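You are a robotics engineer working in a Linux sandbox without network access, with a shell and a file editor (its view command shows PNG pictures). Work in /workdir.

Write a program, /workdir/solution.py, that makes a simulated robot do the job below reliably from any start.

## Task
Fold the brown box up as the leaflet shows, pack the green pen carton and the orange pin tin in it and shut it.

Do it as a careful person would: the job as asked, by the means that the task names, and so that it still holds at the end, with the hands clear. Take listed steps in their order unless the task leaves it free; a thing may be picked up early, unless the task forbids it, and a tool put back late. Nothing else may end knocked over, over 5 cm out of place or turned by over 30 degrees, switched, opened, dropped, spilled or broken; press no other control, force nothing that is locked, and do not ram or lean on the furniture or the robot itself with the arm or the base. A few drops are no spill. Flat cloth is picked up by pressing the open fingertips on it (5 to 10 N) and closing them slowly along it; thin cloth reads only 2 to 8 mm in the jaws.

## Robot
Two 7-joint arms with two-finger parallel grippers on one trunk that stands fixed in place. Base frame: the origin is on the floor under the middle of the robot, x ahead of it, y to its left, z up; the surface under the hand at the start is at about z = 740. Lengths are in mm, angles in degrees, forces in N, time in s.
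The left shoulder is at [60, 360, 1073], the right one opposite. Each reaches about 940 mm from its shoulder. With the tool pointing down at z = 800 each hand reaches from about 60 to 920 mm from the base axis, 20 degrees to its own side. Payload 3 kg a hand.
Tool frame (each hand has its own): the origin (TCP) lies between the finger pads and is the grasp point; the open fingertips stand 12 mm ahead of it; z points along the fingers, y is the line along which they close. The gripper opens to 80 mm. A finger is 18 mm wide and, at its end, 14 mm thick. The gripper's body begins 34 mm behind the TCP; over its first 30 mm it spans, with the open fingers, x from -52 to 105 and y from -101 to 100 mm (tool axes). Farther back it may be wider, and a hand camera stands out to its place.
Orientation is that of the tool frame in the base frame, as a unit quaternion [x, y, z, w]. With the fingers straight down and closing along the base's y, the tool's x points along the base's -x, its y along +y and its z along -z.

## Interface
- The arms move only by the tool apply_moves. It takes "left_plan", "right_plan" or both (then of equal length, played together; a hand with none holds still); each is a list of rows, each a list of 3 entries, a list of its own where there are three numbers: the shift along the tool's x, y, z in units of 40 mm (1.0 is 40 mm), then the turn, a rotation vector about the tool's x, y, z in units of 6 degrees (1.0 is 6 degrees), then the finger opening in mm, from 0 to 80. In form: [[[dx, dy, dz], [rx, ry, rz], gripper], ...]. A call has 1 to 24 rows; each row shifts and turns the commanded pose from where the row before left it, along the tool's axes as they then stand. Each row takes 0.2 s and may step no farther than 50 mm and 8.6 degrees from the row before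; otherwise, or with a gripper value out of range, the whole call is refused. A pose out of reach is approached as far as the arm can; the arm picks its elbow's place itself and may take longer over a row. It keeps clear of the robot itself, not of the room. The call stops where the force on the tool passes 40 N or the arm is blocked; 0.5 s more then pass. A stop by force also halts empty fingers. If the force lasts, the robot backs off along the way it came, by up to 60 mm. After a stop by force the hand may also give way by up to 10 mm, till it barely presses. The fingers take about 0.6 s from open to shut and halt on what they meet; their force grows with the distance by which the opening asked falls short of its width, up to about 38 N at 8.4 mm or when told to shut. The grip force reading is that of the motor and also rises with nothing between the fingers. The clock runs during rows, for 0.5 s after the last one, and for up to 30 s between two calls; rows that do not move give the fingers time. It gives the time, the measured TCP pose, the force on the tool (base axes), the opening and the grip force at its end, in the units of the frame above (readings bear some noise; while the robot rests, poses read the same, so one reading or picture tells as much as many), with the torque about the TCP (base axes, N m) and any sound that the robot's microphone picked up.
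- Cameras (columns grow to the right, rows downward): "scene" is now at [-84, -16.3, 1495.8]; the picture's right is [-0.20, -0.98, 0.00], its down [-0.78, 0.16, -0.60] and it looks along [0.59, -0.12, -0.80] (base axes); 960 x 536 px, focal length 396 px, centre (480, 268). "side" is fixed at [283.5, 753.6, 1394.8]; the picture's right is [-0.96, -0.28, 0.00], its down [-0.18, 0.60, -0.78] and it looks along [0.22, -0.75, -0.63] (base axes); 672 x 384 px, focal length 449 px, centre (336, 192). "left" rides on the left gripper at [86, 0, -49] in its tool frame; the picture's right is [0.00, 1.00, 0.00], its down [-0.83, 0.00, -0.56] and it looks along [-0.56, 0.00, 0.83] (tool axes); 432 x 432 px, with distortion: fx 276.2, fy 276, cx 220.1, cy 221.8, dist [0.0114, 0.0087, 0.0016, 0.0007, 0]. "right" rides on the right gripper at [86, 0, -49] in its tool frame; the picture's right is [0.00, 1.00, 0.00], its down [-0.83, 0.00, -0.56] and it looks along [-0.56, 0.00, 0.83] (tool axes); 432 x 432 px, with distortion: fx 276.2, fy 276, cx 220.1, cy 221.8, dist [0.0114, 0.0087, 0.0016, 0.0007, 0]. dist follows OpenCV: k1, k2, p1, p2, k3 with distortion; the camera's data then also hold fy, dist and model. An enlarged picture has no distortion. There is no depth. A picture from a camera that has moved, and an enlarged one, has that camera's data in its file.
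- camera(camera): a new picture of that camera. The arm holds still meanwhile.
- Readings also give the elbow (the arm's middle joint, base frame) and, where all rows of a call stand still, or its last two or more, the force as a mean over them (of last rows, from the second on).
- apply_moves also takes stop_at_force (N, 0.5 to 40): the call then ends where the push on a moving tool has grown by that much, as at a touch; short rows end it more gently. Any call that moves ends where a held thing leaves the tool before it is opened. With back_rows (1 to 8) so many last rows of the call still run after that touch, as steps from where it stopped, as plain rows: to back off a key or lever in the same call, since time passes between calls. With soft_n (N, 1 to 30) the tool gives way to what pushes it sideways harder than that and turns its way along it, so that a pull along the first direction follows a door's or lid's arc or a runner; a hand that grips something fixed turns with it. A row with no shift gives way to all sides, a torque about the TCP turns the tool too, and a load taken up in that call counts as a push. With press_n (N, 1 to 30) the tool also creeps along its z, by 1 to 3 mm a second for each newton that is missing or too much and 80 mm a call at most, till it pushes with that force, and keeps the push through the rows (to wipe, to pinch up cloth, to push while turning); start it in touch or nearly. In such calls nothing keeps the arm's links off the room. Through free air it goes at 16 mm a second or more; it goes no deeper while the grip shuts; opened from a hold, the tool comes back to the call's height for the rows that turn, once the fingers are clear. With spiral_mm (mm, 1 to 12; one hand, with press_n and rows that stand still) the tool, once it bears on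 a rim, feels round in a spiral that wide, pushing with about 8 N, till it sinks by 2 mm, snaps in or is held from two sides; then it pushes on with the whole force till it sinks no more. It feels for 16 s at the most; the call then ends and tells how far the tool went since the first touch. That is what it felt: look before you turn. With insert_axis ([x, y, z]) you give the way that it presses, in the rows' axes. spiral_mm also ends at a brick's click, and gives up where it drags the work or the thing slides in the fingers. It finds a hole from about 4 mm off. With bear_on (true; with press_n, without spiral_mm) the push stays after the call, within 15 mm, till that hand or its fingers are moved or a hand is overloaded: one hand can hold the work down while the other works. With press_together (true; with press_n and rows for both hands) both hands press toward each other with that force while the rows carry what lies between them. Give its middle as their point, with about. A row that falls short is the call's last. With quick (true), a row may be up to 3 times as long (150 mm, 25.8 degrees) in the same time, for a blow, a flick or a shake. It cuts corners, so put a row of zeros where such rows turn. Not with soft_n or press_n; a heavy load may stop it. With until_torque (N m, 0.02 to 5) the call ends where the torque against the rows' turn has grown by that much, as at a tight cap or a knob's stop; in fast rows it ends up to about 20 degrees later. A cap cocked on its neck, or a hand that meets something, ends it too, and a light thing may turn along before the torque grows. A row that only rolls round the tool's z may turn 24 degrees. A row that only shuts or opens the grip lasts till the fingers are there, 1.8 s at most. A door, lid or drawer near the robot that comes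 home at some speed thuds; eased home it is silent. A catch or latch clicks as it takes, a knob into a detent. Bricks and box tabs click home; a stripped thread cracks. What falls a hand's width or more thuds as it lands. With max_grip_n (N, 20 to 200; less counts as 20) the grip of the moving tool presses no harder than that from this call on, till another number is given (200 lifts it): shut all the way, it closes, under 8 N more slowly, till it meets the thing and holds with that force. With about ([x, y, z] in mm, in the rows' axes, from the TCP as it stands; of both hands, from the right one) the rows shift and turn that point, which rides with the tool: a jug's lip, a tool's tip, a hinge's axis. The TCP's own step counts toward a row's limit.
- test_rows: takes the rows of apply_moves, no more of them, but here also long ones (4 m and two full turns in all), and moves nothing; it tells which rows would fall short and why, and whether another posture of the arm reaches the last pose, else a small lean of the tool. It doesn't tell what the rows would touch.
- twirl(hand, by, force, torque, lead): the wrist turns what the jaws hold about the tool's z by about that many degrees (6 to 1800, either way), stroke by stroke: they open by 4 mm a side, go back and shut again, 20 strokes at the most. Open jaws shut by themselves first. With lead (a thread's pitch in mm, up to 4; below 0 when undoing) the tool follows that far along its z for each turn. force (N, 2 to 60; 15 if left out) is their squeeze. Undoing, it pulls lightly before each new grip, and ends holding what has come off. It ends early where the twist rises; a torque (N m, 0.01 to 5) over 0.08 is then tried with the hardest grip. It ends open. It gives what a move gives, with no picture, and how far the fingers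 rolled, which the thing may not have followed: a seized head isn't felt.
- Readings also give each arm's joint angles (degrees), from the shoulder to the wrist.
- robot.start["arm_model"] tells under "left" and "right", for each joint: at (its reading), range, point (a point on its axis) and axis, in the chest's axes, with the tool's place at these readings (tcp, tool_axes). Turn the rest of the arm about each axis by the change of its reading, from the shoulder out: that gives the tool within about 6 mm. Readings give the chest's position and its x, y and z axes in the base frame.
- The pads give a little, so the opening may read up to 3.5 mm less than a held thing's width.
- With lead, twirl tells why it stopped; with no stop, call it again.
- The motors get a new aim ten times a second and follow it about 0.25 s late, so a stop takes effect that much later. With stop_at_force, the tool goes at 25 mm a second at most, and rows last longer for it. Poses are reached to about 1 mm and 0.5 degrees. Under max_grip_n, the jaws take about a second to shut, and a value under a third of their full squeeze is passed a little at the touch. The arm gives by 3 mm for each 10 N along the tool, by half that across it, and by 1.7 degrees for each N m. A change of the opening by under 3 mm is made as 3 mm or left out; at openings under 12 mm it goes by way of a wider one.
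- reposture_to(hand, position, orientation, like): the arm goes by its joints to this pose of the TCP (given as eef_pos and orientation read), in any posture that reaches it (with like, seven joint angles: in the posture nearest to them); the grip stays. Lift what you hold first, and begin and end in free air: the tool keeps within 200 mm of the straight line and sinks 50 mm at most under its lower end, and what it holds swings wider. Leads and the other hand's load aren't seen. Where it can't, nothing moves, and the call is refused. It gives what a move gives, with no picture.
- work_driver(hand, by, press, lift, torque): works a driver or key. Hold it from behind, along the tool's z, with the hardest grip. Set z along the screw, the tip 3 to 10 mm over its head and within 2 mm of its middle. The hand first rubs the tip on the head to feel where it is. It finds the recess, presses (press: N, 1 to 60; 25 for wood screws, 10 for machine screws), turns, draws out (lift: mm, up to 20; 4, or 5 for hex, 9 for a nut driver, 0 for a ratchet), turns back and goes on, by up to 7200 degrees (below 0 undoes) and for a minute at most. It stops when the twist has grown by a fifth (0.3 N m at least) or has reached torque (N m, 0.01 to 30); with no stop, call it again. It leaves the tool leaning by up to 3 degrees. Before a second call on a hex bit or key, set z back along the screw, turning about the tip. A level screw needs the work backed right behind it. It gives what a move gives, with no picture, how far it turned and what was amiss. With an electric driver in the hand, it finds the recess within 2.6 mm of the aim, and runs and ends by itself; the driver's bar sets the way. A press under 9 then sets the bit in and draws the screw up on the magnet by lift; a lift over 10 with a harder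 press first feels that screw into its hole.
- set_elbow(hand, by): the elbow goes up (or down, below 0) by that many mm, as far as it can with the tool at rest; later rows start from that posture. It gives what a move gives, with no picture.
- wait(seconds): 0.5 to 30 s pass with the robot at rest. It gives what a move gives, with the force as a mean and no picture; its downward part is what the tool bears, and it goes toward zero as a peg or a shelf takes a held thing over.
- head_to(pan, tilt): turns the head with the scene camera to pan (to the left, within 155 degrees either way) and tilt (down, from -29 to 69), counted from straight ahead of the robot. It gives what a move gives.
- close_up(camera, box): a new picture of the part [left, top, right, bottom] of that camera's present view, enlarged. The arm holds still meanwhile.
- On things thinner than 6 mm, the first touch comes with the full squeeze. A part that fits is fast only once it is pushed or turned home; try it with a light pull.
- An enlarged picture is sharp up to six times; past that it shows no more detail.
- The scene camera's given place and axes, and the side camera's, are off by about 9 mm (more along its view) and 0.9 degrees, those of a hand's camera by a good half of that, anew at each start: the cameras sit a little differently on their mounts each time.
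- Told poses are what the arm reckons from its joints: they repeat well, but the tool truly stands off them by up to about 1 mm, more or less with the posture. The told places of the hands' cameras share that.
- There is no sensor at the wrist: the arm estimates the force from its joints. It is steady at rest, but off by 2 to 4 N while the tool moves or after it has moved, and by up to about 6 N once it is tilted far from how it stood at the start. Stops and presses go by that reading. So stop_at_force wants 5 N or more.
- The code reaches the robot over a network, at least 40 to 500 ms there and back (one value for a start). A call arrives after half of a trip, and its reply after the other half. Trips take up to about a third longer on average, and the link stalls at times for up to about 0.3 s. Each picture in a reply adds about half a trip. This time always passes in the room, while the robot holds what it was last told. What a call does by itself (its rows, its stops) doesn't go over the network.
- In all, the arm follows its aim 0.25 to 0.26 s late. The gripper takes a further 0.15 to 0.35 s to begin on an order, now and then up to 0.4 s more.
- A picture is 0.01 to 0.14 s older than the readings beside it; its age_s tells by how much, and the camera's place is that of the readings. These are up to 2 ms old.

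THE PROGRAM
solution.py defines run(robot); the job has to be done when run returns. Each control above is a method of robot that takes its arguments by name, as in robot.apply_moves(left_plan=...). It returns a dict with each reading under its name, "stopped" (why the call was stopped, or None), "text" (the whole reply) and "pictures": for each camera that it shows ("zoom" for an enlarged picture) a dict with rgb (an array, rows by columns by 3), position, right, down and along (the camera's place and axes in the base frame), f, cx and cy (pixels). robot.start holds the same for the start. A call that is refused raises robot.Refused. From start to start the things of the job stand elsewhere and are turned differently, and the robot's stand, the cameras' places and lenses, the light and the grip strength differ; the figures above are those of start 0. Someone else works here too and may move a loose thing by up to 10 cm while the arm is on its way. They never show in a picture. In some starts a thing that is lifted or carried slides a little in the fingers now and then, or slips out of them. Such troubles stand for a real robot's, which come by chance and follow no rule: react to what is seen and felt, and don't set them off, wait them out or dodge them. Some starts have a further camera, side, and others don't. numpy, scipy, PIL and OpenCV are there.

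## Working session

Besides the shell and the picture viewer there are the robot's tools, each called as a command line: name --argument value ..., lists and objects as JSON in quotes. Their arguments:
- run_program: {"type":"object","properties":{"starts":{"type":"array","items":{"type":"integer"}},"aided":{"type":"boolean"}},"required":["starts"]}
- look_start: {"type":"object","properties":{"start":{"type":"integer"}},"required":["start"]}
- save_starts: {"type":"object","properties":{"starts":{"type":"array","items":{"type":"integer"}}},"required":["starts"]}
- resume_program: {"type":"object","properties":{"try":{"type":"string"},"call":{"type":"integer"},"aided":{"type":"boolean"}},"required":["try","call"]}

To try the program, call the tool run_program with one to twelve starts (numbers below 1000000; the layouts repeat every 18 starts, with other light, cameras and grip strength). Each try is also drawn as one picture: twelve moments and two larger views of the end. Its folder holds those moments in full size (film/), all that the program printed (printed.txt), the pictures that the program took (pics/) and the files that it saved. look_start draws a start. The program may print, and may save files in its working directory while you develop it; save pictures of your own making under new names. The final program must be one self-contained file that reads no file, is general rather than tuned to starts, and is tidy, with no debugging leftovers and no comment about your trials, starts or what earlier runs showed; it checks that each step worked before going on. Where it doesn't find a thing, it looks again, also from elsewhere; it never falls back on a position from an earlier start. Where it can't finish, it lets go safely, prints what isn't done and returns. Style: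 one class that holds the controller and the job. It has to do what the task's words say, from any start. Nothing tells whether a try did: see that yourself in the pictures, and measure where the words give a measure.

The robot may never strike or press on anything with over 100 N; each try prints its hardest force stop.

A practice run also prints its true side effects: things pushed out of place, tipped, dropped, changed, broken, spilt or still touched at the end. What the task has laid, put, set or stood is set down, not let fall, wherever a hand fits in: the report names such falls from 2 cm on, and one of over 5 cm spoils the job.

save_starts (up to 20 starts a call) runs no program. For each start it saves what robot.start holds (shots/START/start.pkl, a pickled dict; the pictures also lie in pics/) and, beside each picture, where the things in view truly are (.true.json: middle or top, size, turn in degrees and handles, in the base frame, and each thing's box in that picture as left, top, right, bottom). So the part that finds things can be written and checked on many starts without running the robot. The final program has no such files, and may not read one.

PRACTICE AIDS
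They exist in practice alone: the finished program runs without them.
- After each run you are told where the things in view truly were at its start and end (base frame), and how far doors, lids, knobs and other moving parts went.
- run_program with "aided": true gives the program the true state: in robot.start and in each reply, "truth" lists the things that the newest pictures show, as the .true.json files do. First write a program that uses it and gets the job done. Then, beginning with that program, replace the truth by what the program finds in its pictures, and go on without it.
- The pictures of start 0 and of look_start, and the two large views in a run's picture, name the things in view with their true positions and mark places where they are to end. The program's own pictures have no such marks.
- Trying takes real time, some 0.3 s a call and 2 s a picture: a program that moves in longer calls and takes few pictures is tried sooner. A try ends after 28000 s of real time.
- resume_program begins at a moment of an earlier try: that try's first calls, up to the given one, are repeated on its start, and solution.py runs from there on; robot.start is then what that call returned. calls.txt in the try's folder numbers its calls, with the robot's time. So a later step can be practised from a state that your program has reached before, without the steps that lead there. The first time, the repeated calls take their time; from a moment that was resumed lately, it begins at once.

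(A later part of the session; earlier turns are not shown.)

```bash
cd /workdir && cat src/c_see.py
```

```text
    # ------------------------------------------------------------ seeing

    def picture(self, camera):
        """A new picture. A hand's own fingers get no vote in it, as they mirror the table's colour."""
        view = develop(camera, self.call("camera", camera=camera)["pictures"][camera], self.tints)
        for side in (-1, 1) if camera in HANDS else ():
            finger = (FINGER + self.now[f"{camera}_opening"] / 2 * EY) * (1, side, 1)
            covered = paint(np.zeros(view.card.shape, np.uint8), self.project(view, carried(self.tcp(camera), finger)))
            view.vote[covered > 0] = 0
        return view

    def camera_pose(self, view):
        mount = self.mount[view.camera]
        return view.pose @ pose(mount[:3], rot(mount[3:], 1))

    def project(self, view, points):
        camera = self.camera_pose(view)
        rays = (points - camera[:3, 3]) @ camera[:3, :3] @ view.lens.T
        return rays[..., :2] / np.maximum(rays[..., 2:], 20)

    def from_above(self, view, image):
        """An image as it falls on the map of the table."""
        pixels = self.project(view, np.dstack([MAP_POINTS, empty_map() + TABLE])).astype(np.float32)
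        return cv2.remap(image.astype(np.float32), pixels[..., 0], pixels[..., 1], cv2.INTER_LINEAR)

    def silhouette(self, view):
        """The pixels that the box should cover, as it is now thought to lie and to be folded."""
        canvas = np.zeros(view.card.shape, np.uint8)
        for name, transform in panel_frames(self.place, self.angle).items():
            paint(canvas, self.project(view, carried(transform, PANELS[name].solid)))
        return canvas

    def rims(self, view, names):
        """Points on these panels' rims: their panel, their place on it, their pixel and its outward normal."""
        frames, found = panel_frames(self.place, self.angle), []
        for name in names:
            points, along, outward = PANELS[name].rim.transpose(1, 0, 2)
            middle, ahead, beyond, above = (self.project(view, carried(frames[name], points + shift))
                                            for shift in (0, along, outward, EZ))
            normals = (ahead - middle)[:, ::-1] * (1, -1)
            normals *= (np.sign(((beyond - middle) * normals).sum(1)) / (np.hypot(*normals.T) + 1e-9))[:, None]
            points = points + np.sign(((above - middle) * normals).sum(1))[:, None] * CARD / 2 * EZ
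            pixels = self.project(view, carried(frames[name], points))
            shown = np.all((pixels > 5) & (pixels < np.array(view.card.shape[::-1]) - 6), 1)
            found.append([part[shown] for part in (np.full(len(points), list(PANELS).index(name)),
                                                   points, pixels, normals)])
        return [np.concatenate(parts) for parts in zip(*found)]

    def contour(self, view):
        """Those rim points that lie on the box's silhouette."""
        rims, covered = self.rims(view, PANELS), self.silhouette(view)
        outer = sum(sample(covered, rims[2] + out * rims[3]) for out in (2.5, 5)) < 0.5
        return [part[outer] for part in rims]

    def likeness(self, view, names=()):
        """How well the model covers the brown in a picture, and these panels' rims lie on edges."""
        score = float((self.silhouette(view) * view.vote).sum())
        if names:
            _, _, pixels, normals = self.rims(view, names)
            contrast = abs(sample(view.light, pixels + 3 * normals) - sample(view.light, pixels - 3 * normals))
            score += 60 * np.minimum(contrast, 0.4)[sample(view.vote, pixels) != 0].sum()
        return score

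    def scan(self, view, names):
        """Tries every angle of each of these panels and keeps the best."""
        def score(angles):
            self.angle.update(angles)
            return self.likeness(view, list(angles))

        for name in names:
            self.angle.update(max(bendings(name), key=score))

    def placed(self, owners, points):
        """Points, each given on its own panel, in the base frame."""
        frames = panel_frames(self.place, self.angle)
        frames = np.array([frames[name] for name in PANELS])[owners]
        return np.einsum("nij,nj->ni", frames[:, :3, :3], points) + frames[:, :3, 3]

    def align(self, view, names=(), width=4):
        """Takes the nearby place that has the most of the outline on edges, leaving out what hangs on these panels."""
        owners, points, _, normals = self.contour(view)
        steady = np.array([not hangs_on(name, names) for name in PANELS])[owners]
        points = carried(np.linalg.inv(frame(self.place)), self.placed(owners, points)[steady])
        places = self.place + NEARBY
        pixels = self.project(view, np.insert(spread(places, points), 2, points[:, 2] + TABLE, axis=2))
        inside, outside = (sample(view.vote, pixels + out * normals[steady]) for out in (-width, width))
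        self.place = places[np.argmax((inside - outside).sum(1) - 0.15 * shifted(places, self.place))]

    def fit(self, views, cameras=()):
        """Fits the box's place, its bent creases and these cameras' mounts to the card's edges."""
        bent = [name for name, angle in self.angle.items() if angle or self.angle.get(PANELS[name].parent, 0) > 45]
        values = np.concatenate([self.place, [self.angle[name] for name in bent], *map(self.mount.get, cameras)])
        expected = np.append(values[:3 + len(bent)], np.zeros(6 * len(cameras)))
        trust = 1 / np.array([200, 200, 60] + [4] * len(bent) + [6, 6, 15, 0.6, 0.6, 0.6] * len(cameras)) ** 2

        def adopt(values):
            self.place = values[:3]
            self.angle.update(zip(bent, values[3:]))
            self.mount.update(zip(cameras, values[3 + len(bent):].reshape(-1, 6)))

        def errors(values):
            adopt(values)
            return np.concatenate([((self.project(view, self.placed(owners, points)) - pixels) * normals).sum(1)
                                   for view, owners, points, pixels, normals in edges])

        for reach in (30, 20, 12, 8, 5, 4) if cameras else (14, 9, 6, 4, 4):
            edges = []
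            for view in views:
                owners, points, pixels, normals = self.contour(view)
                offsets, found = card_edges(view, pixels, normals, reach)
                edges.append((view, owners[found], points[found], (pixels + offsets[:, None] * normals)[found],
                              normals[found]))
            error, change = errors(values), np.zeros(len(values))
            slopes = np.array([(errors(values + 0.02 * unit) - error) / 0.02 for unit in np.eye(len(values))])
            for _ in range(8):
                weighted = slopes / (4 + 4 * (5 * (error + change @ slopes) / reach) ** 2) ** (1 if cameras else 1.5)
                change = -np.linalg.solve(weighted @ slopes.T + np.diag(trust),
                                          weighted @ error + trust * (values - expected))
            values = values + change
            adopt(values)

    def agrees(self, view, tolerance):
        """Whether card lies just inside the model's silhouette and none just outside, where that can be seen."""
        _, _, pixels, normals = self.contour(view)
        inside, outside = (sample(view.vote, pixels + out * normals) for out in (-3, 3))
        right, wrong = ((inside > 0.5) & (outside < 0)).sum(), ((inside < -0.7) | (outside > 0.7)).sum()
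        return right > 25 and wrong < tolerance * right

    def match(self, view, names=()):
        """Brings the model into line with a picture, after these panels were worked on."""
        expected = self.place
        self.align(view, names)
        for _ in range(2):
            self.scan(view, names)
            self.fit([view])
        return self.agrees(view, 0.4 if shifted(self.place, expected) < 8 else 0.2)

    def search(self, view):
        """Looks for the box, as it is now folded, all over the table."""
        votes, best = self.from_above(view, view.vote), (0, None)
        middle = np.array([450.0, 100.0])
        left, top = cells(middle).astype(int)
        for yaw in range(-180, 180, 5):
            self.place = np.array([*middle, yaw])
            shape = self.from_above(view, self.silhouette(view))
            kernel = np.pad(2 * shape - cv2.dilate(shape, np.ones((13, 13))), 125)[top:top + 251, left:left + 251]
            scores = cv2.filter2D(votes, -1, kernel, borderType=cv2.BORDER_CONSTANT)
            if scores.max() > best[0]:
                best = scores.max(), np.array([*MAP_POINTS.reshape(-1, 2)[scores.argmax()], yaw])
        if best[1] is not None:
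            self.place = best[1]
            self.match(view)
        return best[1] is not None

    def overview(self, pan=5):
        """A picture of the whole table, with the arms out of the way."""
        self.park(*HANDS)
        self.call("head_to", pan=pan, tilt=53)
        return self.picture("scene")

    def view_from(self, hand, position, turn, opening=80, place=None):
        self.hop(hand, np.array(position, float), turn, opening, over=position[2], place=place)
        return self.picture(hand)

    def look(self, hand, *names):
        """Measures the box with a hand's camera; if it isn't as expected, looks for it from afar first."""
        at_lid = self.angle["left back ear"] > 45 and not any("ear" in name for name in names)
        stand = (0, -115, 200) if hand == "right" else (0, 290 if at_lid else 200, 200)
        stand, turn = ((-130, 40, 260), ALONG) if "lid" in names else (stand, ACROSS[hand])
        holder = self.working - {hand}
        for pan in (5, -15, 25, None):
            place, angles = self.place, dict(self.angle)
            view = self.view_from(hand, stand, turn, 0)
            if self.match(view, names):
                if holder - self.working:
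                    raise InterruptedError("the other hand had to let go")
                return view
            self.place, self.angle = place, angles
            if pan is not None:
                view = self.overview(pan)
                if not self.match(view, names) and not self.search(view):
                    self.place, self.angle = place, angles
        raise RuntimeError("the box can't be made out")

    def calibrate(self, hand, overview):
        """Learns from the flat blank's outline how a hand's camera and the head's sit on their mounts."""
        side = OUTWARD[hand]
        views = [self.view_from(hand, (x, 68 + side * y, height), rot(EZ, -side * yaw) @ ALONG)
                 for x, y, height, yaw in ((0, 185, 260, 90), (30, 95, 160, 90), (-50, 60, 200, 0))]
        self.park(hand)
        self.align(views[0], width=10)
        self.fit([overview, *views], ["scene", hand])
        return all(self.agrees(view, 0.35) for view in [overview, *views])

    def find_blank(self):
        """Finds the flat blank, and calibrates the cameras on it."""
        for pan in (5, -15, 25):
            self.mount, self.tints = {camera: np.zeros(6) for camera in self.mount}, {}
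            view = self.overview(pan)
            if self.search(view) and all(self.calibrate(hand, view) for hand in HANDS):
                return True
        return False

    def spot(self, view, name):
        """The place of one of the goods in a picture, or None, and its outline's misfit there; under 1 is good."""
        camera, solid = self.camera_pose(view), GOODS[name].solid
        mask = cv2.morphologyEx(view.masks[name].astype(np.uint8), cv2.MORPH_CLOSE, np.ones((5, 5)))
        fan = np.array([(rot(EZ, angle) @ EX)[:2] for angle in range(0, 360, 10)]).T

        def errors(place, pixels):
            excess = (self.project(view, carried(frame(place, 1), solid)) @ fan).max(0) - (pixels @ fan).max(0)
            return excess - np.clip(excess.mean(), -1, 2.5)

        best = (np.inf, None)
        for blob in sorted(cv2.findContours(mask, cv2.RETR_EXTERNAL, cv2.CHAIN_APPROX_NONE)[0], key=len)[-8:]:
            pixels = blob[:, 0].astype(float)
            rays = np.c_[pixels, np.ones(len(pixels))] @ np.linalg.inv(view.lens).T @ camera[:3, :3].T
            depths = (TABLE + 12 - camera[2, 3]) / np.minimum(rays[:, 2], -0.05)
            middle, size, yaw = cv2.minAreaRect((camera[:3, 3] + depths[:, None] * rays)[:, :2].astype(np.float32))
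            if min(size) < 15 or max(size) > 190 or sample(self.support, cells([middle]))[0] < -30:
                continue
            scale = depths.mean() / view.lens[0, 0]
            result = least_squares(errors, [*middle, yaw + 90 * (size[0] < size[1])], args=(pixels,),
                                   loss="soft_l1", max_nfev=30)
            misfit = np.sqrt(np.mean(result.fun ** 2)) * scale / (1.5 + scale)
            if misfit < best[0]:
                best = misfit, result.x
        return best[::-1]

    def survey(self):
        """Maps the table top and what stands on it, and finds the goods."""
        view = self.overview()
        table = (self.from_above(view, view.table) > 0.5).astype(np.uint8)
        own, card = (self.from_above(view, image) > 0.3 for image in (self.silhouette(view), view.card))
        _, labels, stats, _ = cv2.connectedComponentsWithStats(cv2.morphologyEx(table, cv2.MORPH_OPEN, np.ones((5, 5))))
        large = [label for label in range(1, len(stats)) if stats[label, cv2.CC_STAT_AREA] > 1500]
        if not large:
            return False
        top = paint(empty_map(), np.argwhere(np.isin(labels, large))[:, ::-1])
        self.support = -distance_to(top)
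        for name in GOODS:
            place, _ = self.spot(view, name)
            if place is not None:
                self.goods[name] = place
                shape = paint(np.zeros(view.card.shape, np.uint8),
                              self.project(view, carried(frame(place), GOODS[name].solid)))
                own |= self.from_above(view, shape) > 0.5
        others = (self.support > 9) & (table == 0) & (distance_to(own) > np.where(card, 40, 12))
        self.clear = distance_to(cv2.morphologyEx(others.astype(np.uint8), cv2.MORPH_OPEN, np.ones((3, 3))))
        return True
```

```bash
cd /workdir && cat src/d_room.py
```

```text
    # ------------------------------------------------------------ making room

    def clearance(self, places, points):
        """How far points of a thing stay from what stands on the table; the leaflet leans back by half its height."""
        return sample(self.clear, cells(spread(places, points) - 0.5 * points[:, 2:] * (1, 0))).min(-1)

    def margin(self, name, places):
        """The least of clearance, support and reach that a step has with the box at these places."""
        room = STATIONS[name]
        margins = [self.clearance(places, room.points), least(self.support, places, room.support)]
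        wrists = [(hand, spread(places, [wrist])[..., 0, :]) for hand, wrist in room.wrists]
        margins += [reach_margin(hand, wrist) for hand, wrist in wrists]
        margins += [arm_margin(hand, wrist, point) for (hand, wrist), (other, point) in product(wrists, wrists)
                    if other != hand]
        margins += [np.maximum(shifted(places, place) - 50, -24) for step, place in self.dead_ends if step == name]
        return np.min(margins, 0)

    def standing_sides(self):
        return [side for side in SIDES if self.angle[f"{side} side"] > 78]

    def route(self, names):
        """A place for the box for these steps and all later ones, with as few shifts as leave enough room."""
        names = [*names, *ORDER[ORDER.index(names[-1]) + 1:]]
        margins = [self.margin(name, PLACES) for name in names]
        place, route = self.place, {}
        for i, name in enumerate(names):
            for end in range(len(names), i, -1):
                shared = np.min(margins[i:end], 0)
                if shared[abs(PLACES[:, 2]) < 15].max() > 22:
                    break
            movable = i > 0 or self.standing_sides()
            if movable and self.margin(name, place) < min(15, shared.max() - 6):
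                effort = 0.03 * shifted(PLACES, place) + 0.4 * abs(PLACES[:, 2])
                place = PLACES[np.argmax(np.minimum(shared, 30) - effort)]
            route[name] = place
        return route

    def swept(self, route):
        """The distance map of the area that the card and the fingertips cover along a route."""
        area, previous = empty_map(), self.place
        for name, place in route.items():
            room = STATIONS[name]
            paint(area, cells(spread(place, room.points[room.points[:, 2] < 25])))
            paint(area, cells(spread([previous, place], room.outline).reshape(-1, 2)))
            previous = place
        return distance_to(area)

    def make_room(self, *names):
        """Puts goods that are in the way aside, and shifts the box to where the first of these steps can be done."""
        self.station = None
        for _ in range(3):
            route = self.route(names)
            for item in GOODS:
                if item in self.goods and least(self.swept(route), self.goods[item], GOODS[item].outline) < 5:
                    self.insist(f"putting the {item} aside", lambda: self.put_aside(item, route))
            if np.array_equal(route[names[0]], self.place):
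                break
            self.drag(route[names[0]])
        if self.margin(names[0], self.place) < -25:
            raise RuntimeError("there is no room to work")
        self.station = names[0]

    def pinch(self, hand, position, turn, thickness):
        """Takes a standing wall lightly between the fingers."""
        self.hop(hand, position, turn, 40)
        self.grip(hand, thickness - 3)
        if not thickness - 2 < self.now[f"{hand}_opening"] < thickness + 5:
            raise InterruptedError("the wall isn't in the fingers")

    def drag(self, goal):
        """Slides the box by its front wall or, while that still lies flat, by a side wall."""
        grips = [("right", *FRONT_GRIP)] if self.clicks >= 2 else [
            (hand, np.array([SIDES[side] * HALF_X, 0, 30]), ACROSS[hand], CARD)
            for side, hand in product(self.standing_sides(), HANDS)]
        hand, position, turn, thickness = max(
            grips, key=lambda grip: reach_margin(grip[0], spread([self.place, goal], [grip[1]])).min())
        self.park(OTHER[hand])
        self.look(hand)
        self.pinch(hand, position, turn, thickness)
        self.move(hand, self.at(position + EZ, turn), self.at(position + EZ, turn, goal), self.at(position, turn, goal),
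                  step=10, turn=2, hold=2)
        self.place = goal
        self.grip(hand, 40)
        self.look(hand)

    # ------------------------------------------------------------ the goods

    def hand_for(self, place):
        """The right hand works at a place unless that is too near its shoulder; the other one is parked."""
        hand = "right" if np.linalg.norm(place[:2] - SHOULDER["right"]) > REACH[0] else "left"
        self.park(OTHER[hand])
        return hand

    def locate(self, name):
        """Measures one of the goods from right above it; if it isn't there, looks round for it."""
        elsewhere = [(0, -60, 260), (0, -260, 260), (180, -260, 260), (-120, -260, 260)]
        for tries, stand in enumerate([None] * 4 + elsewhere + [None] * 3):
            if name in self.goods:
                last = self.goods.pop(name)
                view = self.view_from(self.hand_for(last), (0, 0, 120), ALONG, place=(*last[:2], 0))
                place, misfit = self.spot(view, name)
                if place is not None:
                    self.goods[name] = place
                    if misfit < 1 + tries / 4 and np.linalg.norm((place - last)[:2]) < 30:
                        if np.linalg.norm(place[:2] - SHOULDER["right"]) < FARTHEST + 5:
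                            return place
                        self.draw_near(name)
            else:
                view = self.overview() if stand is None else self.view_from(
                    self.hand_for(spread(self.place, [stand])[0]), stand, ALONG)
                place, _ = self.spot(view, name)
                if place is not None:
                    self.goods[name] = place
        raise RuntimeError(f"the {name} can't be found")

    def draw_near(self, name):
        """Slides one of the goods that lies out of reach toward the shoulder, under the leaning right hand."""
        x, y = self.goods[name][:2] - SHOULDER["right"]
        place = (*self.goods[name][:2], np.degrees(np.arctan2(y, x)))
        excess, turn = np.hypot(x, y) - FARTHEST + 20, rot(EY, -22) @ ALONG
        self.hop("right", np.array([-10, 0, 45]), turn, 0, place=place)
        self.move("right", *(self.at([along, 0, height], turn, place) for along, height in (
            (-10, GOODS_HEIGHT + 0.5), (-10 - excess, GOODS_HEIGHT + 0.5), (-10 - excess, 45))), step=4)
        self.goods[name][:2] = spread(place, [(-excess, 0)])[0]

    def grasp_margin(self, hand, name, places, box):
        """How clear a hand on one of the goods stays of other things, of the other one and of the box's walls."""
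        hull = hand_hull(GRASP_HEIGHT * EZ, ALONG, GOODS[name].width + 16)
        walls = paint(empty_map(), cells(spread(box, band(HALF_X + 3, -HALF_Y - 3, HALF_Y))))
        margins = [self.clearance(places, hull * (1, 1, 0.3)), reach_margin(hand, places[:, :2], FARTHEST)]
        if self.standing_sides() or box is not self.place:
            margins.append(least(distance_to(walls), places, hull[:8]))
        for other in self.goods.keys() - {name}:
            taken = distance_to(paint(empty_map(), cells(spread(self.goods[other], GOODS[other].outline))))
            margins.append(least(taken, places, np.vstack([GOODS[name].outline, hull[:4, :2]])) - 5)
        return np.min(margins, 0)

    def pick(self, hand, name):
        """Takes one of the goods, just located, and tells the hand's place."""
        x, y, yaw = self.goods[name]
        yaws = [yaw] if name == CARTON else -OUTWARD[hand] * np.arange(-30, 121, 15)
        places = np.array([(x, y, handy(hand, yaw)) for yaw in yaws])
        place = places[np.argmax(np.minimum(self.grasp_margin(hand, name, places, self.place), 20)
                                 - 0.02 * abs(places[:, 2] + 45 * OUTWARD[hand]))]
        inside = self.in_box(name, 0) and self.angle["front wall"] > 45
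        self.hop(hand, 32 * EZ, ALONG, GOODS[name].width + (10 if inside else 16), place=place)
        if self.move(hand, self.at((13 if inside else GRASP_HEIGHT + 1) * EZ, ALONG, place), step=4, feel=12):
            raise InterruptedError("the fingers met something")
        self.grip(hand, GOODS[name].width - 8)
        if not self.holds_well(hand, name):
            raise InterruptedError(f"the {name} isn't well in the fingers")
        return place

    def holds(self, hand, name):
        return abs(self.now[f"{hand}_opening"] - GOODS[name].width + 1.5) < 4

    def holds_well(self, hand, name):
        """Whether a hand holds one of the goods, and the carton near its middle, by where its end shows."""
        if name != CARTON or not self.holds(hand, name):
            return self.holds(hand, name)
        view, along = self.picture(hand), np.arange(-20, 89, 2)
        top = [[(x, y, TIP + GRASP_HEIGHT - GOODS_HEIGHT) for y in range(-14, 15, 4)] for x in along]
        shown = along[sample(view.masks[name], self.project(view, carried(self.tcp(hand), top))).mean(1) > 0.4]
        return len(shown) == 0 or abs(shown[-1] - GOODS[name].outline[:, 0].max()) < 9

    def lower(self, hand, name, place, height, over, check):
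        """Brings what a hand holds to a place, checks the hold, and tells whether it gets down to this height."""
        place = (*place[:2], handy(hand, place[2]))
        with suppress(InterruptedError):
            self.hop(hand, over * EZ, ALONG, over=over, place=place)
            if check(hand, name):
                self.move(hand, self.at(height * EZ, ALONG, place), step=4, feel=10)
                return self.tip(hand, measured=True)[0][2] < height + 12
        return False

    def carry(self, name, goal, height):
        """Sets one of the goods down at a goal or, if it has slid or meets something, back where it lay."""
        hand = self.hand_for(self.goods[name])
        origin, over = self.pick(hand, name), 80 if self.standing_sides() else 36
        self.carrying = True
        if not self.lower(hand, name, goal, height, over, self.holds_well) and self.holds(hand, name):
            self.lower(hand, name, origin, GRASP_HEIGHT, 1.6 * over, self.holds)  # it may hang askew now
        self.carrying = False
        self.goods[name] = np.append(self.tcp(hand)[:2, 3], goal[2])
        self.grip(hand, GOODS[name].width + 10)
        self.rise(hand)
        self.park("left")

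    def put_aside(self, name, route):
        """Sets one of the goods down clear of the box's route, unless it is clear or no place is better."""
        area, outline, origin = self.swept(route), GOODS[name].outline, self.locate(name)
        gap = least(area, origin, outline)
        places = np.array(list(product(range(240, 840, 12), range(-420, int(route["lid"][1]) + 70, 12),
                                       range(-30, 121, 15))), float)
        safety = np.min([least(self.support, places, outline) - 10,
                         self.grasp_margin("right", name, places, route["lid"]),
                         reach_margin(self.hand_for(origin), places[:, :2], FARTHEST)], 0)
        room = np.min([least(area, places, outline) - 10, safety, 6 * safety], 0)
        effort = (0.02 * np.linalg.norm(places[:, :2] - origin[:2], axis=1)
                  - 0.1 * np.minimum(0, reach_margin("right", places[:, :2], FARTHEST - 100)))
        place = places[np.argmax(np.minimum(room, 20) - effort)]
        if gap >= 5 or least(area, place, outline) < gap + 10:
            return True
        self.carry(name, place, GRASP_HEIGHT + 0.5)
        return np.linalg.norm(place[:2] - self.locate(name)[:2]) < 20

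    def in_box(self, name, margin):
        """Whether one of the goods lies within the walls, by this margin."""
        outline = np.c_[spread(self.goods[name], GOODS[name].outline), np.zeros(len(GOODS[name].outline))]
        x, y, _ = carried(np.linalg.inv(frame(self.place)), outline).T
        return abs(x).max() < 92 - margin and -76 + margin < y.min() and y.max() < 80 - margin

    def pack(self, name):
        """Lays one of the goods in the box: the carton toward the front, the tin behind it."""
        y, yaw = (-17, 0) if name == CARTON else (36, 90)
        self.look("right")
        self.locate(name)
        if not self.in_box(name, 5):
            self.carry(name, [*spread(self.place, [(0, y)])[0], self.place[2] + yaw], 13)
            self.look("right")
            self.locate(name)
        if self.in_box(name, 5):
            del self.goods[name]
        return name not in self.goods
```

```bash
cd /workdir && cat src/e_fold.py
```

```text
    # ------------------------------------------------------------ folding

    def insist(self, what, step, tries=8):
        """Repeats a step until it reports that it worked."""
        for _ in range(tries):
            try:
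                if step():
                    return
            except InterruptedError:
                self.withdraw()
        raise RuntimeError(f"{what} failed")

    def stand_back(self, hand):
        """Takes a hand that is over the box to its own end of it, out of the other's way."""
        if hand in self.working:
            self.hop(hand, np.array([0, 290 if hand == "left" else -160, 200]), ACROSS[hand])

    def take_hold(self, hand, position, turn, opening=80, *names):
        """Puts one hand down on the card with its elbow out of the way, then measures the box with the other."""
        place, other = self.place, OTHER[hand]
        self.stand_back(other)
        self.hold(hand, np.array(position, float), turn, opening)
        with suppress(self.robot.Refused):
            self.call("set_elbow", hand=hand, by=-120)
        self.look(other, *names)
        if shifted(self.place, place) > 10:
            raise InterruptedError("the box has moved")

    def push_edge(self, hand, edge, out, turn, want, sink=0.0):
        """Pushes the closed fingers against a flat card's edge till they lag by about so much, or push hard.

        Returns where they are told to be, and the lag.
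        """
        aim, lag = edge + out * THICK, 0.0
        self.hop(hand, aim + out * 5 + 8 * EZ, turn, 0, over=80)
        level = self.touch(hand, 0.3) - 0.1
        if level < -1.5:  # beyond the table's edge: the card gives the height
            self.move(hand, *(self.at(aim + out * shift + 9 * EZ, turn) for shift in (5, -10)), step=8)
            level = max(self.touch(hand, CARD) - 2.1, -1.0)
            self.move(hand, *(self.at(aim + out * shift + 7 * EZ, turn) for shift in (-10, 5)), step=8)
        aim[2] = level - sink
        self.move(hand, self.at(aim + out * 5, turn), step=2)
        for _ in range(3):
            aim = aim - out * min(8, 1.5 * (want - lag))
            self.move(hand, self.at(aim, turn), step=2)
            lag = (self.tip(hand, measured=True)[0] - aim) @ out
            if lag > 0.8 * want or self.now[f"{hand}_contact_force"] @ frame(self.place)[:3, :3] @ out > 12.5:
                break
        return aim, lag

    def lift(self, hand, name, turn, shift, sink):
        """Raises a flat panel by friction on its edge, far enough for a fingertip to get under it."""
        part = PANELS[name]
        turn = rot(part.axis, -2) @ turn
        aim, lag = self.push_edge(hand, part.hinge + shift * EY + part.out * part.length, part.out, turn, 5.3, sink)
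        radius = part.out * (part.length - lag)
        pivot = aim - THICK * part.out - radius
        path = [(pivot + rot(part.axis, angle) @ radius + rot(part.axis, angle / 4) @ part.out * THICK,
                 rot(part.axis, angle / 4) @ turn) for angle in (1.5, 3, 5, *range(8, 49, 4))]
        self.move(hand, *(self.at(*point) for point in path), hold=5)
        position, leaning = path[-1]
        self.move(hand, self.at(position + rot(part.axis, 48) @ part.out * (lag + 5), leaning),
                  self.at([*(aim + part.out * 13)[:2], position[2] + 5], turn), step=8)

    def fold(self, hand, name, top, shift, opening):
        """Bends a raised panel over to an angle and holds it there till the crease has set."""
        part, turn = PANELS[name], ACROSS[hand]
        hinge = part.hinge + shift * EY + CARD / 2 * EZ
        lead = part.out * (THICK if part.out[0] else WIDE / 2)
        under = np.clip(part.length * ray(self.angle[name] + 3)[2] - 3, 4, 10)

        def arc(angles, grip):
            for angle in angles:
                along, normal = rot(part.axis, angle) @ part.out, rot(part.axis, angle) @ EZ
                edge = hinge + along * (part.length - grip * (angle < 60)) - CARD / 2 * normal
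                x, y, z = edge + lead - (under * EZ if angle < 60 else 12 * (EZ if angle < 90 else along))
                yield self.at(np.array([x, y, max(z, 3)]), turn)

        self.hop(hand, hinge + CARD / 2 * EZ + part.out * (part.length + 6) + lead, turn, opening)
        self.move(hand, *arc([*range(6, top, 7), top], 3), step=8)
        self.wait(5)
        self.move(hand, *arc(range(top, int(top * 0.43), -12), 0), step=14)

    def stand_up(self, hand, name, enough, top, turn, shifts=(0, 0), opening=0):
        """Lifts and folds a panel until it stays up by enough; the shifts say where along y the fingers go.

        A second lift aims lower, as fingers that ride up on the edge lose it.
        """
        for flat, sink in ((13, 0.0), (25, 1.5)):
            if self.angle[name] < flat:
                self.lift(hand, name, turn, shifts[0], sink)
                self.look(hand, name)
            if 8 < self.angle[name] <= enough:
                self.fold(hand, name, top, shifts[1], opening)
                self.look(hand, name)
        return self.angle[name] > enough

    def fold_side(self):
        """Folds one more side up: the first where the blank lies, by the hand that has the most room there."""
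        flat = [side for side in SIDES if side not in self.standing_sides()]
        if not flat:
            return True
        side, hand = max(product(flat, HANDS if len(flat) > 1 else ["right"]),
                         key=lambda choice: min(self.margin(choice, self.place), 30) + 12 * (choice[1] == "right"))
        self.make_room((side, hand), *((other, "right") for other in flat if other != side), "front")
        name, m = f"{side} side", OUTWARD[hand]
        self.take_hold(OTHER[hand], (-(78 if len(flat) > 1 else 60) * SIDES[side], -95 * m, CARD), ALONG, 80, name)
        return self.stand_up(hand, name, 78, 158, ACROSS[hand], (0, 55 * m))

    def fold_ear(self, hand, side, end):
        """Hooks an ear inward with one finger, then pinches it to its side wall till the crease has set."""
        name, k, m, turn = f"{side} {end} ear", SIDES[side], ENDS[end], ACROSS[hand]

        def at(x, y, opening=70, height=27, turn=turn):
            """The outer finger's pad, x inward from the ear's hinge and y toward the box's middle."""
            return self.at(np.array([k * (HALF_X - x - opening / 2), m * (78.3 - y), height]), turn)

        if self.angle[name] < 45:
            leaning = rot(EY, 3 * k) @ turn
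            tip = 59 * ray(self.angle[name])[2]
            self.hop(hand, np.array([k * (HALF_X + min(7, 25 - tip)), m * 120.3, 17]), leaning, 70)
            hook = ((0, -42), (18, -42), (34, -34), (42, -20), (42, -10))
            self.move(hand, *(at(x, y, 70, 17, leaning) for x, y in hook), step=10)
            self.move(hand, at(20, -40), at(0, -74), step=14)
        else:
            self.hop(hand, np.array([k * (HALF_X - 35), m * 152.3, 27]), turn, 70)
        self.move(hand, *(at(x, y, 56) for x, y in ((-42, -74), (-42, -42), (-26, -5), (-22, 12))), opening=56, step=14)
        self.move(hand, at(-12, 20, 36), opening=36, step=4)
        pinch = 19 if end == "front" else 14
        self.move(hand, at(-2, 24, pinch), opening=pinch, step=4)
        self.wait(4)
        self.move(hand, at(-3, 24, 40), opening=40, step=7)
        self.move(hand, at(-4, 24), opening=70, step=8)
        self.move(hand, at(-12, 24), at(-12, 24, height=85), step=25)
        self.look(hand, name)

    def fold_ears(self, end):
        """Folds in both ears at the front or the back, while the other hand holds the box."""
        names = [f"{side} {end} ear" for side in SIDES]
        if end == "front":
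            self.make_room("front")
            self.take_hold("left", (0, 148, CARD), ALONG, 80, *names)
        else:
            self.make_room("back ears")
            self.take_hold("right", *WALL_HOLD[30], *names)
        for side, name in zip(SIDES, names):
            if self.angle[name] < 72:
                self.fold_ear("right" if end == "front" else "left", side, end)
        return all(self.angle[name] >= 72 for name in names)

    def front_stand(self, y, z, tilt, opening, leading=False):
        """The right hand in the plane of the front wall's roll: its outer finger's pad, or its inner finger's back."""
        turn = rot(EX, tilt)
        shift = -(opening / 2 + THICK) if leading else opening / 2
        return self.at(np.array([0, y, z]) + shift * turn @ EY, turn @ ALONG)

    def on_inner_wall(self, wall, curl, radius, opening=0, tilt=24):
        """The right hand's leading fingertip on the inner wall, with the front wall raised and curled so far."""
        slope = wall + curl
        _, y, z = (np.array([0, -HALF_Y, CARD / 2]) + WALL * ray(180 - wall) + 6.8 * ray(180 - wall - curl / 3)
                   + radius * ray(180 - slope) + CARD / 2 * ray(270 - slope))
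        return self.front_stand(y, z + THICK * max(0, ray(slope + tilt - 180)[2]), tilt, opening, leading=True)

    def slope(self):
        """How far the inner wall has turned from lying flat."""
        return self.angle["front wall"] + self.angle["wall top"] + self.angle["inner wall"]

    def lift_front_wall(self):
        """Raises the front wall's three panels by friction on the far edge, which sets the first crease."""
        length = -PANELS["inner wall"].solid[:, 1].min() - HALF_Y
        aim, lag = self.push_edge("right", -(HALF_Y + length) * EY, -EY, rot(EX, -2) @ ALONG, 3.4)
        radius = length - lag
        self.place = np.append(spread(self.place, [(0, aim[1] + THICK + radius + HALF_Y)])[0], self.place[2])

        def at(radius, angle, tilt):
            _, y, z = radius * ray(180 - angle)
            return self.front_stand(y - HALF_Y, aim[2] + z, tilt, 0, leading=True)

        self.move("right", *(at(radius, angle, 0.35 * angle - 2) for angle in (1, 2, 3, 5, *range(8, 45, 4))))
        self.wait(2)
        self.move("right", at(radius, 36, 11), at(radius + 10, 28, 11), self.front_stand(-215, 25, 5, 0, True), step=12)

    def curl_front_wall(self):
        """Bends the inner wall up with a low, flat push, which sets its own crease."""
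        self.hop("right", np.array([0, -222, 12]), ALONG, 0, over=25)
        for step, points in ((4, [(-203, 6, 4), (-191, 7, 4), (-190, 13, 4), (-188, 21, 5), (-185, 29, 6)]),
                             (1.2, [(-178, 32, 7), (-168, 32, 8)]),
                             (4, [(-154, 33, 12), (-141, 30, 20), (-133, 23, 24)])):
            self.move("right", *(self.front_stand(y, z, tilt, 0, leading=True) for y, z, tilt in points), step=step)
        self.wait(3)

    def raise_front_wall(self):
        """Raises the front wall by the inner wall's foot, where the fingertip bears too hard to slide."""
        self.move("right", *(self.on_inner_wall(wall, curl, 11) for wall, curl in (
            (0, 80), (0, 100), (10, 101), (22, 100), (35, 98), (50, 95), (62, 92), (70, 88))), step=4)
        self.wait(3)
        self.move("right", *(self.on_inner_wall(*point) for point in ((58, 74, 14), (40, 60, 18), (20, 55, 20))),
                  step=10)

    def roll_front_wall(self):
        """The outer finger holds the curled wall upright; the other sweeps its inner wall down behind the ears."""
        self.hop("right", np.array([0, -200, 40]), rot(EX, 24) @ ALONG, 50)
        self.move("right", *(self.on_inner_wall(wall, 56, radius, 50, tilt)
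                             for wall, radius, tilt in ((25, 20, 24), (45, 22, 33), (65, 24, 42))),
                  step=6, turn=2.5, jolts=0)
        for y, z, tilt, opening in ((-112, 35, 46, 50), (-98, 42, 48, 50), (-86, 44, 45, 50), (-85.5, 42, 30, 46),
                                    (-85.5, 35, 14, 42), (-85, 28, 5, 39), (-84, 26, 0, 35)):
            goal = self.front_stand(y, z, tilt, opening)
            self.move("right", goal, opening=opening, step=3, turn=2.5, hold=1, jolts=0)
            if apart(goal, self.tcp("right"))[0] > 6.5:
                raise InterruptedError("the inner wall has caught on the ears")

    def seat_front_wall(self):
        """Pinches the doubled wall, then bears on it with the palm while the inner finger guides its tabs home."""
        def go(y, z, opening, tilt=0):
            turn = rot(EX, tilt) @ ALONG
            self.move("right", self.at([0, y, z + PALM] + PALM * turn[:, 2], turn),
                      opening=opening, step=1.5, turn=1.5, hold=2)

        for point in ((-70.5, 25, 29), (-74, 25, 22), (-76, 22, 14)):
            go(*point)
        for _ in range(4):
            go(-78.5, 20, 0)
            if self.now["right_opening"] < 2 * CARD + 1:
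                raise InterruptedError("the wall isn't in the fingers")
            for _ in range(3):
                if self.now["right_opening"] > 3 * CARD + 1:  # the tabs stick on the floor; a roll lifts them
                    go(-83, 22, 0, 12)
                    go(-78.5, 22, 0)
            middle, height = self.tip("right", measured=True)[0][1], 10
            go(middle, 20, 13)
            go(middle, height, 13)
            for tilt in (-4.5, -4.5, -4.5, -6, -3):
                go(middle, height, 13, tilt)
                height = np.clip(height - min(4.5, (30 - self.now["right_contact_force"][2]) / 2.5), -3, 10)
            if self.clicks >= 2:
                return self.wait(3)
            go(middle, 20, 13)

    def fold_front_wall(self):
        """Rolls the front wall over the ears, till both of its tabs have clicked into the floor."""
        name = "front wall"
        self.make_room("front")
        self.take_hold("left", (0, 148, CARD), ALONG, 80, name)
        for enough in (50, 31, 31):
            if self.angle[name] > enough:
                break
            if self.slope() < 40:
                self.lift_front_wall()
                self.curl_front_wall()
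            else:
                self.hop("right", np.array([0, -200, 30]), rot(EX, 24) @ ALONG, 0)
                self.move("right", self.on_inner_wall(0, 55, 17), step=6)
            self.raise_front_wall()
            self.look("right", name)
        if self.slope() < 40:
            return False
        try:
            if self.angle[name] < 80:
                self.roll_front_wall()
            else:
                self.hop("right", np.array([0, -70, 26]), ALONG, 40)
            self.seat_front_wall()
        finally:
            self.grip("right", 80)  # the inner wall may spring up, and would wedge itself between the fingers
        self.look("right", name)
        if self.clicks < 2 or self.angle[name] < 80:
            return False
        self.angle.update(dict.fromkeys(LOCKED_BY_TABS, 90.0))
        return True

    def hold_lid(self, name):
        self.make_room(name)
        self.take_hold("right", *LID_HOLD, name)

    def fold_flap(self):
        """The flap stays short of square, as its spring against the front wall is what keeps the lid shut."""
        self.hold_lid("lid flap")
        return self.stand_up("left", "lid flap", 50, 112, ALONG, opening=50)

    def fold_wing(self, side):
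        name = f"{side} lid wing"
        self.hold_lid(name)
        return self.stand_up("left", name, 86, 165, ACROSS["left"], (0, 8))

    def lid_slope(self):
        """How far the lid has turned from lying open; at 180 it is shut."""
        return self.angle["back wall"] + self.angle["lid"]

    def behind_lid(self, angle, opening):
        """The left hand, leaning back, with the back of its leading finger on the lid near its far edge."""
        if angle <= 60:
            point = 209 * ray(angle) + 15 * LEANING[:, 2]
        else:
            wall = min(angle, 100) - min((angle - 60) / 2, 10)
            point = WALL * ray(wall) + (LID - 14.2) * ray(angle) + CARD / 2 * ray(angle - 90)
        return self.at(point + [0, HALF_Y, CARD / 2] + LEANING[:, 1] * (opening / 2 + THICK), LEANING)

    def come_from_behind(self, goal, opening, distance=60):
        position, turn = self.in_box_frame(goal)
        self.hop("left", position + distance * EY, turn, opening, over=200)
        self.move("left", goal, step=12)

    def fold_back_wall(self):
        """Lifts the lid by its flap, then pushes it upright from behind, while the other hand holds the tray."""
        def on_flap(angle, off=0):
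            tilt = angle * 45 / 70 - 10
            return self.at((WALL + LID + min(angle / 4, 3)) * ray(angle) + (14 + off) * ray(90 + tilt)
                           + [0, HALF_Y, CARD / 2], rot(EX, tilt) @ ALONG)

        self.make_room("lid")
        self.park("left")
        self.look("right", "back wall")
        self.pinch("right", *FRONT_GRIP)
        self.look("left", "back wall")
        if self.angle["back wall"] < 15:
            self.hop("left", np.array([0, 289.7, 90]), ALONG, 56)
            self.move("left", on_flap(0, 50), on_flap(0), step=12)
            self.grip("left", 0)
            self.move("left", *(on_flap(angle) for angle in range(0, 71, 5)), step=18)
            self.wait(3)
            self.move("left", *(on_flap(angle) for angle in range(70, 34, -5)), step=18)
            self.grip("left", 56)
            self.move("left", on_flap(35, 60))
        self.come_from_behind(self.behind_lid(20, 0), 0)
        self.move("left", *(self.behind_lid(angle, 0) for angle in range(25, 111, 5)), step=20)
        self.wait(3)
        self.move("left", *(self.behind_lid(angle, 0) for angle in range(105, 19, -5)), step=20)
        position, turn = self.tip("left")
        self.move("left", self.at(position + 50 * EY, turn))
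        self.look("left", "back wall")
        self.park("left")
        self.grip("right", 40)
        return self.angle["back wall"] > 15

    def astride_lid(self, angle, radius=72):
        """The open left hand with one fingertip rolling on the lid, till the other backs the wall from behind."""
        corner = THICK * (angle < 150)
        radius = min(radius, 67 / abs(ray(angle)[1])) + corner
        point = [0, HALF_Y, WALL + CARD / 2] + radius * ray(angle) + CARD / 2 * ray(angle - 90)
        return self.at(point + (40 + corner) * LEANING[:, 1], LEANING)

    def on_flap(self, lid, flap, lean, radius=29, off=0):
        """The right hand's fingertips against the flap's outer face."""
        turn = rot(EX, lean) @ ACROSS["right"]
        return self.at([0, HALF_Y - off, WALL + CARD / 2] + LID * ray(lid) + radius * ray(lid + flap)
                       + CARD / 2 * ray(lid + flap - 90) + WIDE / 2 * turn[:, 0], turn)

    def bring_lid_over(self):
        """The left hand pushes the lid up and over, while the right holds the tray."""
        self.hold("right", *WALL_HOLD[45], depth=5, over=100)
        if self.lid_slope() < 60:
            self.come_from_behind(self.behind_lid(20, 80), 80)
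            self.move("left", *(self.behind_lid(angle, 80) for angle in range(25, 101, 5)), step=18)
            self.move("left", *(self.astride_lid(angle) for angle in range(115, 144, 4)), step=8)
        else:  # with the lid's crease set, only a push near the hinge lets the wings slide over the ears
            self.come_from_behind(self.astride_lid(143, 0), 80, 230)
            self.move("left", self.astride_lid(143), step=8)
        position, turn = self.tip("right")
        self.move("right", self.at(position + 7 * EZ, turn), self.at(position + [0, -50, 10], turn), step=10)

    def tuck_flap(self):
        """The left hand lowers the lid and presses it home, while the right steers the flap in."""
        self.move("left", *(self.astride_lid(angle) for angle in (147, 150, 153, 156, 159)), step=4)
        if apart(self.aim["left"], self.tcp("left"))[0] > 8:
            raise InterruptedError("the lid has caught")
        self.move("right", self.on_flap(159, 45, 40, off=45), self.on_flap(159, 45, 40, off=15), step=15)
        self.move("right", *(self.on_flap(159, flap, max(25, 53.5 - 0.3 * flap)) for flap in range(45, 109, 9)), step=4)
        self.play({"left": [self.astride_lid(angle) for angle in range(160, 168)],
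                   "right": [self.on_flap(160 + i, 108, 25, 29 - i / 2) for i in range(8)]}, step=3)
        position, turn = self.tip("right")
        self.move("right", self.at(position + [0, -12, 2], turn), self.at(position + [0, -60, 20], turn), step=8)
        for angles in (range(168, 173, 2), range(174, 183, 2)):
            self.move("left", *(self.astride_lid(angle) for angle in angles), step=3)
            if apart(self.aim["left"], self.tcp("left"))[0] > 8:
                raise InterruptedError("the flap has caught on the front wall")
        self.wait(3)
        position, turn = self.tip("left")
        self.move("left", *(self.at(position + [0, y, z], turn) for y, z in ((2, 2), (5, 13), (19, 30))), step=5)

    def is_shut(self):
        """Measures the lid, with the hands clear of it."""
        self.park("left")
        view = self.look("right", "back wall", "lid")
        hidden = (view.masks[CARTON] & self.silhouette(view)).sum() < 300
        return hidden and self.angle["back wall"] > 80 and self.lid_slope() > 174

    def shut(self):
        """Shuts the lid, with its flap behind the front wall."""
        self.make_room("lid")
        if self.is_shut():
            return True
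        if self.lid_slope() < 15:
            self.fold_back_wall()
            return False
        self.look("right")
        if self.lid_slope() < 150:
            self.bring_lid_over()
        else:
            self.come_from_behind(self.astride_lid(143), 80, 30)
            self.hop("right", *self.in_box_frame(self.on_flap(159, 45, 40, off=45)), 60)
        self.tuck_flap()
        return self.is_shut()

    # ------------------------------------------------------------ the job

    def steps(self):
        """The job in the leaflet's order; each step tells whether it worked."""
        steps = [("finding the blank", self.find_blank), ("surveying the table", self.survey)]
        steps += [("folding one side up", self.fold_side), ("folding the other side up", self.fold_side)]
        steps += [("folding the front ears in", lambda: self.fold_ears("front")),
                  ("rolling the front wall over them", self.fold_front_wall),
                  ("folding the back ears in", lambda: self.fold_ears("back")),
                  ("folding the lid's flap", self.fold_flap)]
        steps += [(f"folding the lid's {side} wing", lambda side=side: self.fold_wing(side)) for side in SIDES]
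        steps += [("folding the back wall up", self.fold_back_wall)]
        steps += [(f"packing the {name}", lambda name=name: self.pack(name)) for name in GOODS]
        return steps + [("shutting the lid", self.shut)]

    def run(self):
        steps = self.steps()
        try:
            while steps:
                self.insist(*steps[0])
                steps.pop(0)
            self.park(*HANDS)
            print("The box is folded, packed and shut.")
        except Exception as trouble:  # whatever goes wrong, the hands let go and come clear
            self.withdraw()
            left = "; ".join(what for what, _ in steps) or "moving the hands away"
            print(f"Stopped: {trouble}. Not done: {left}.")


def run(robot):
    BoxJob(robot).run()
```

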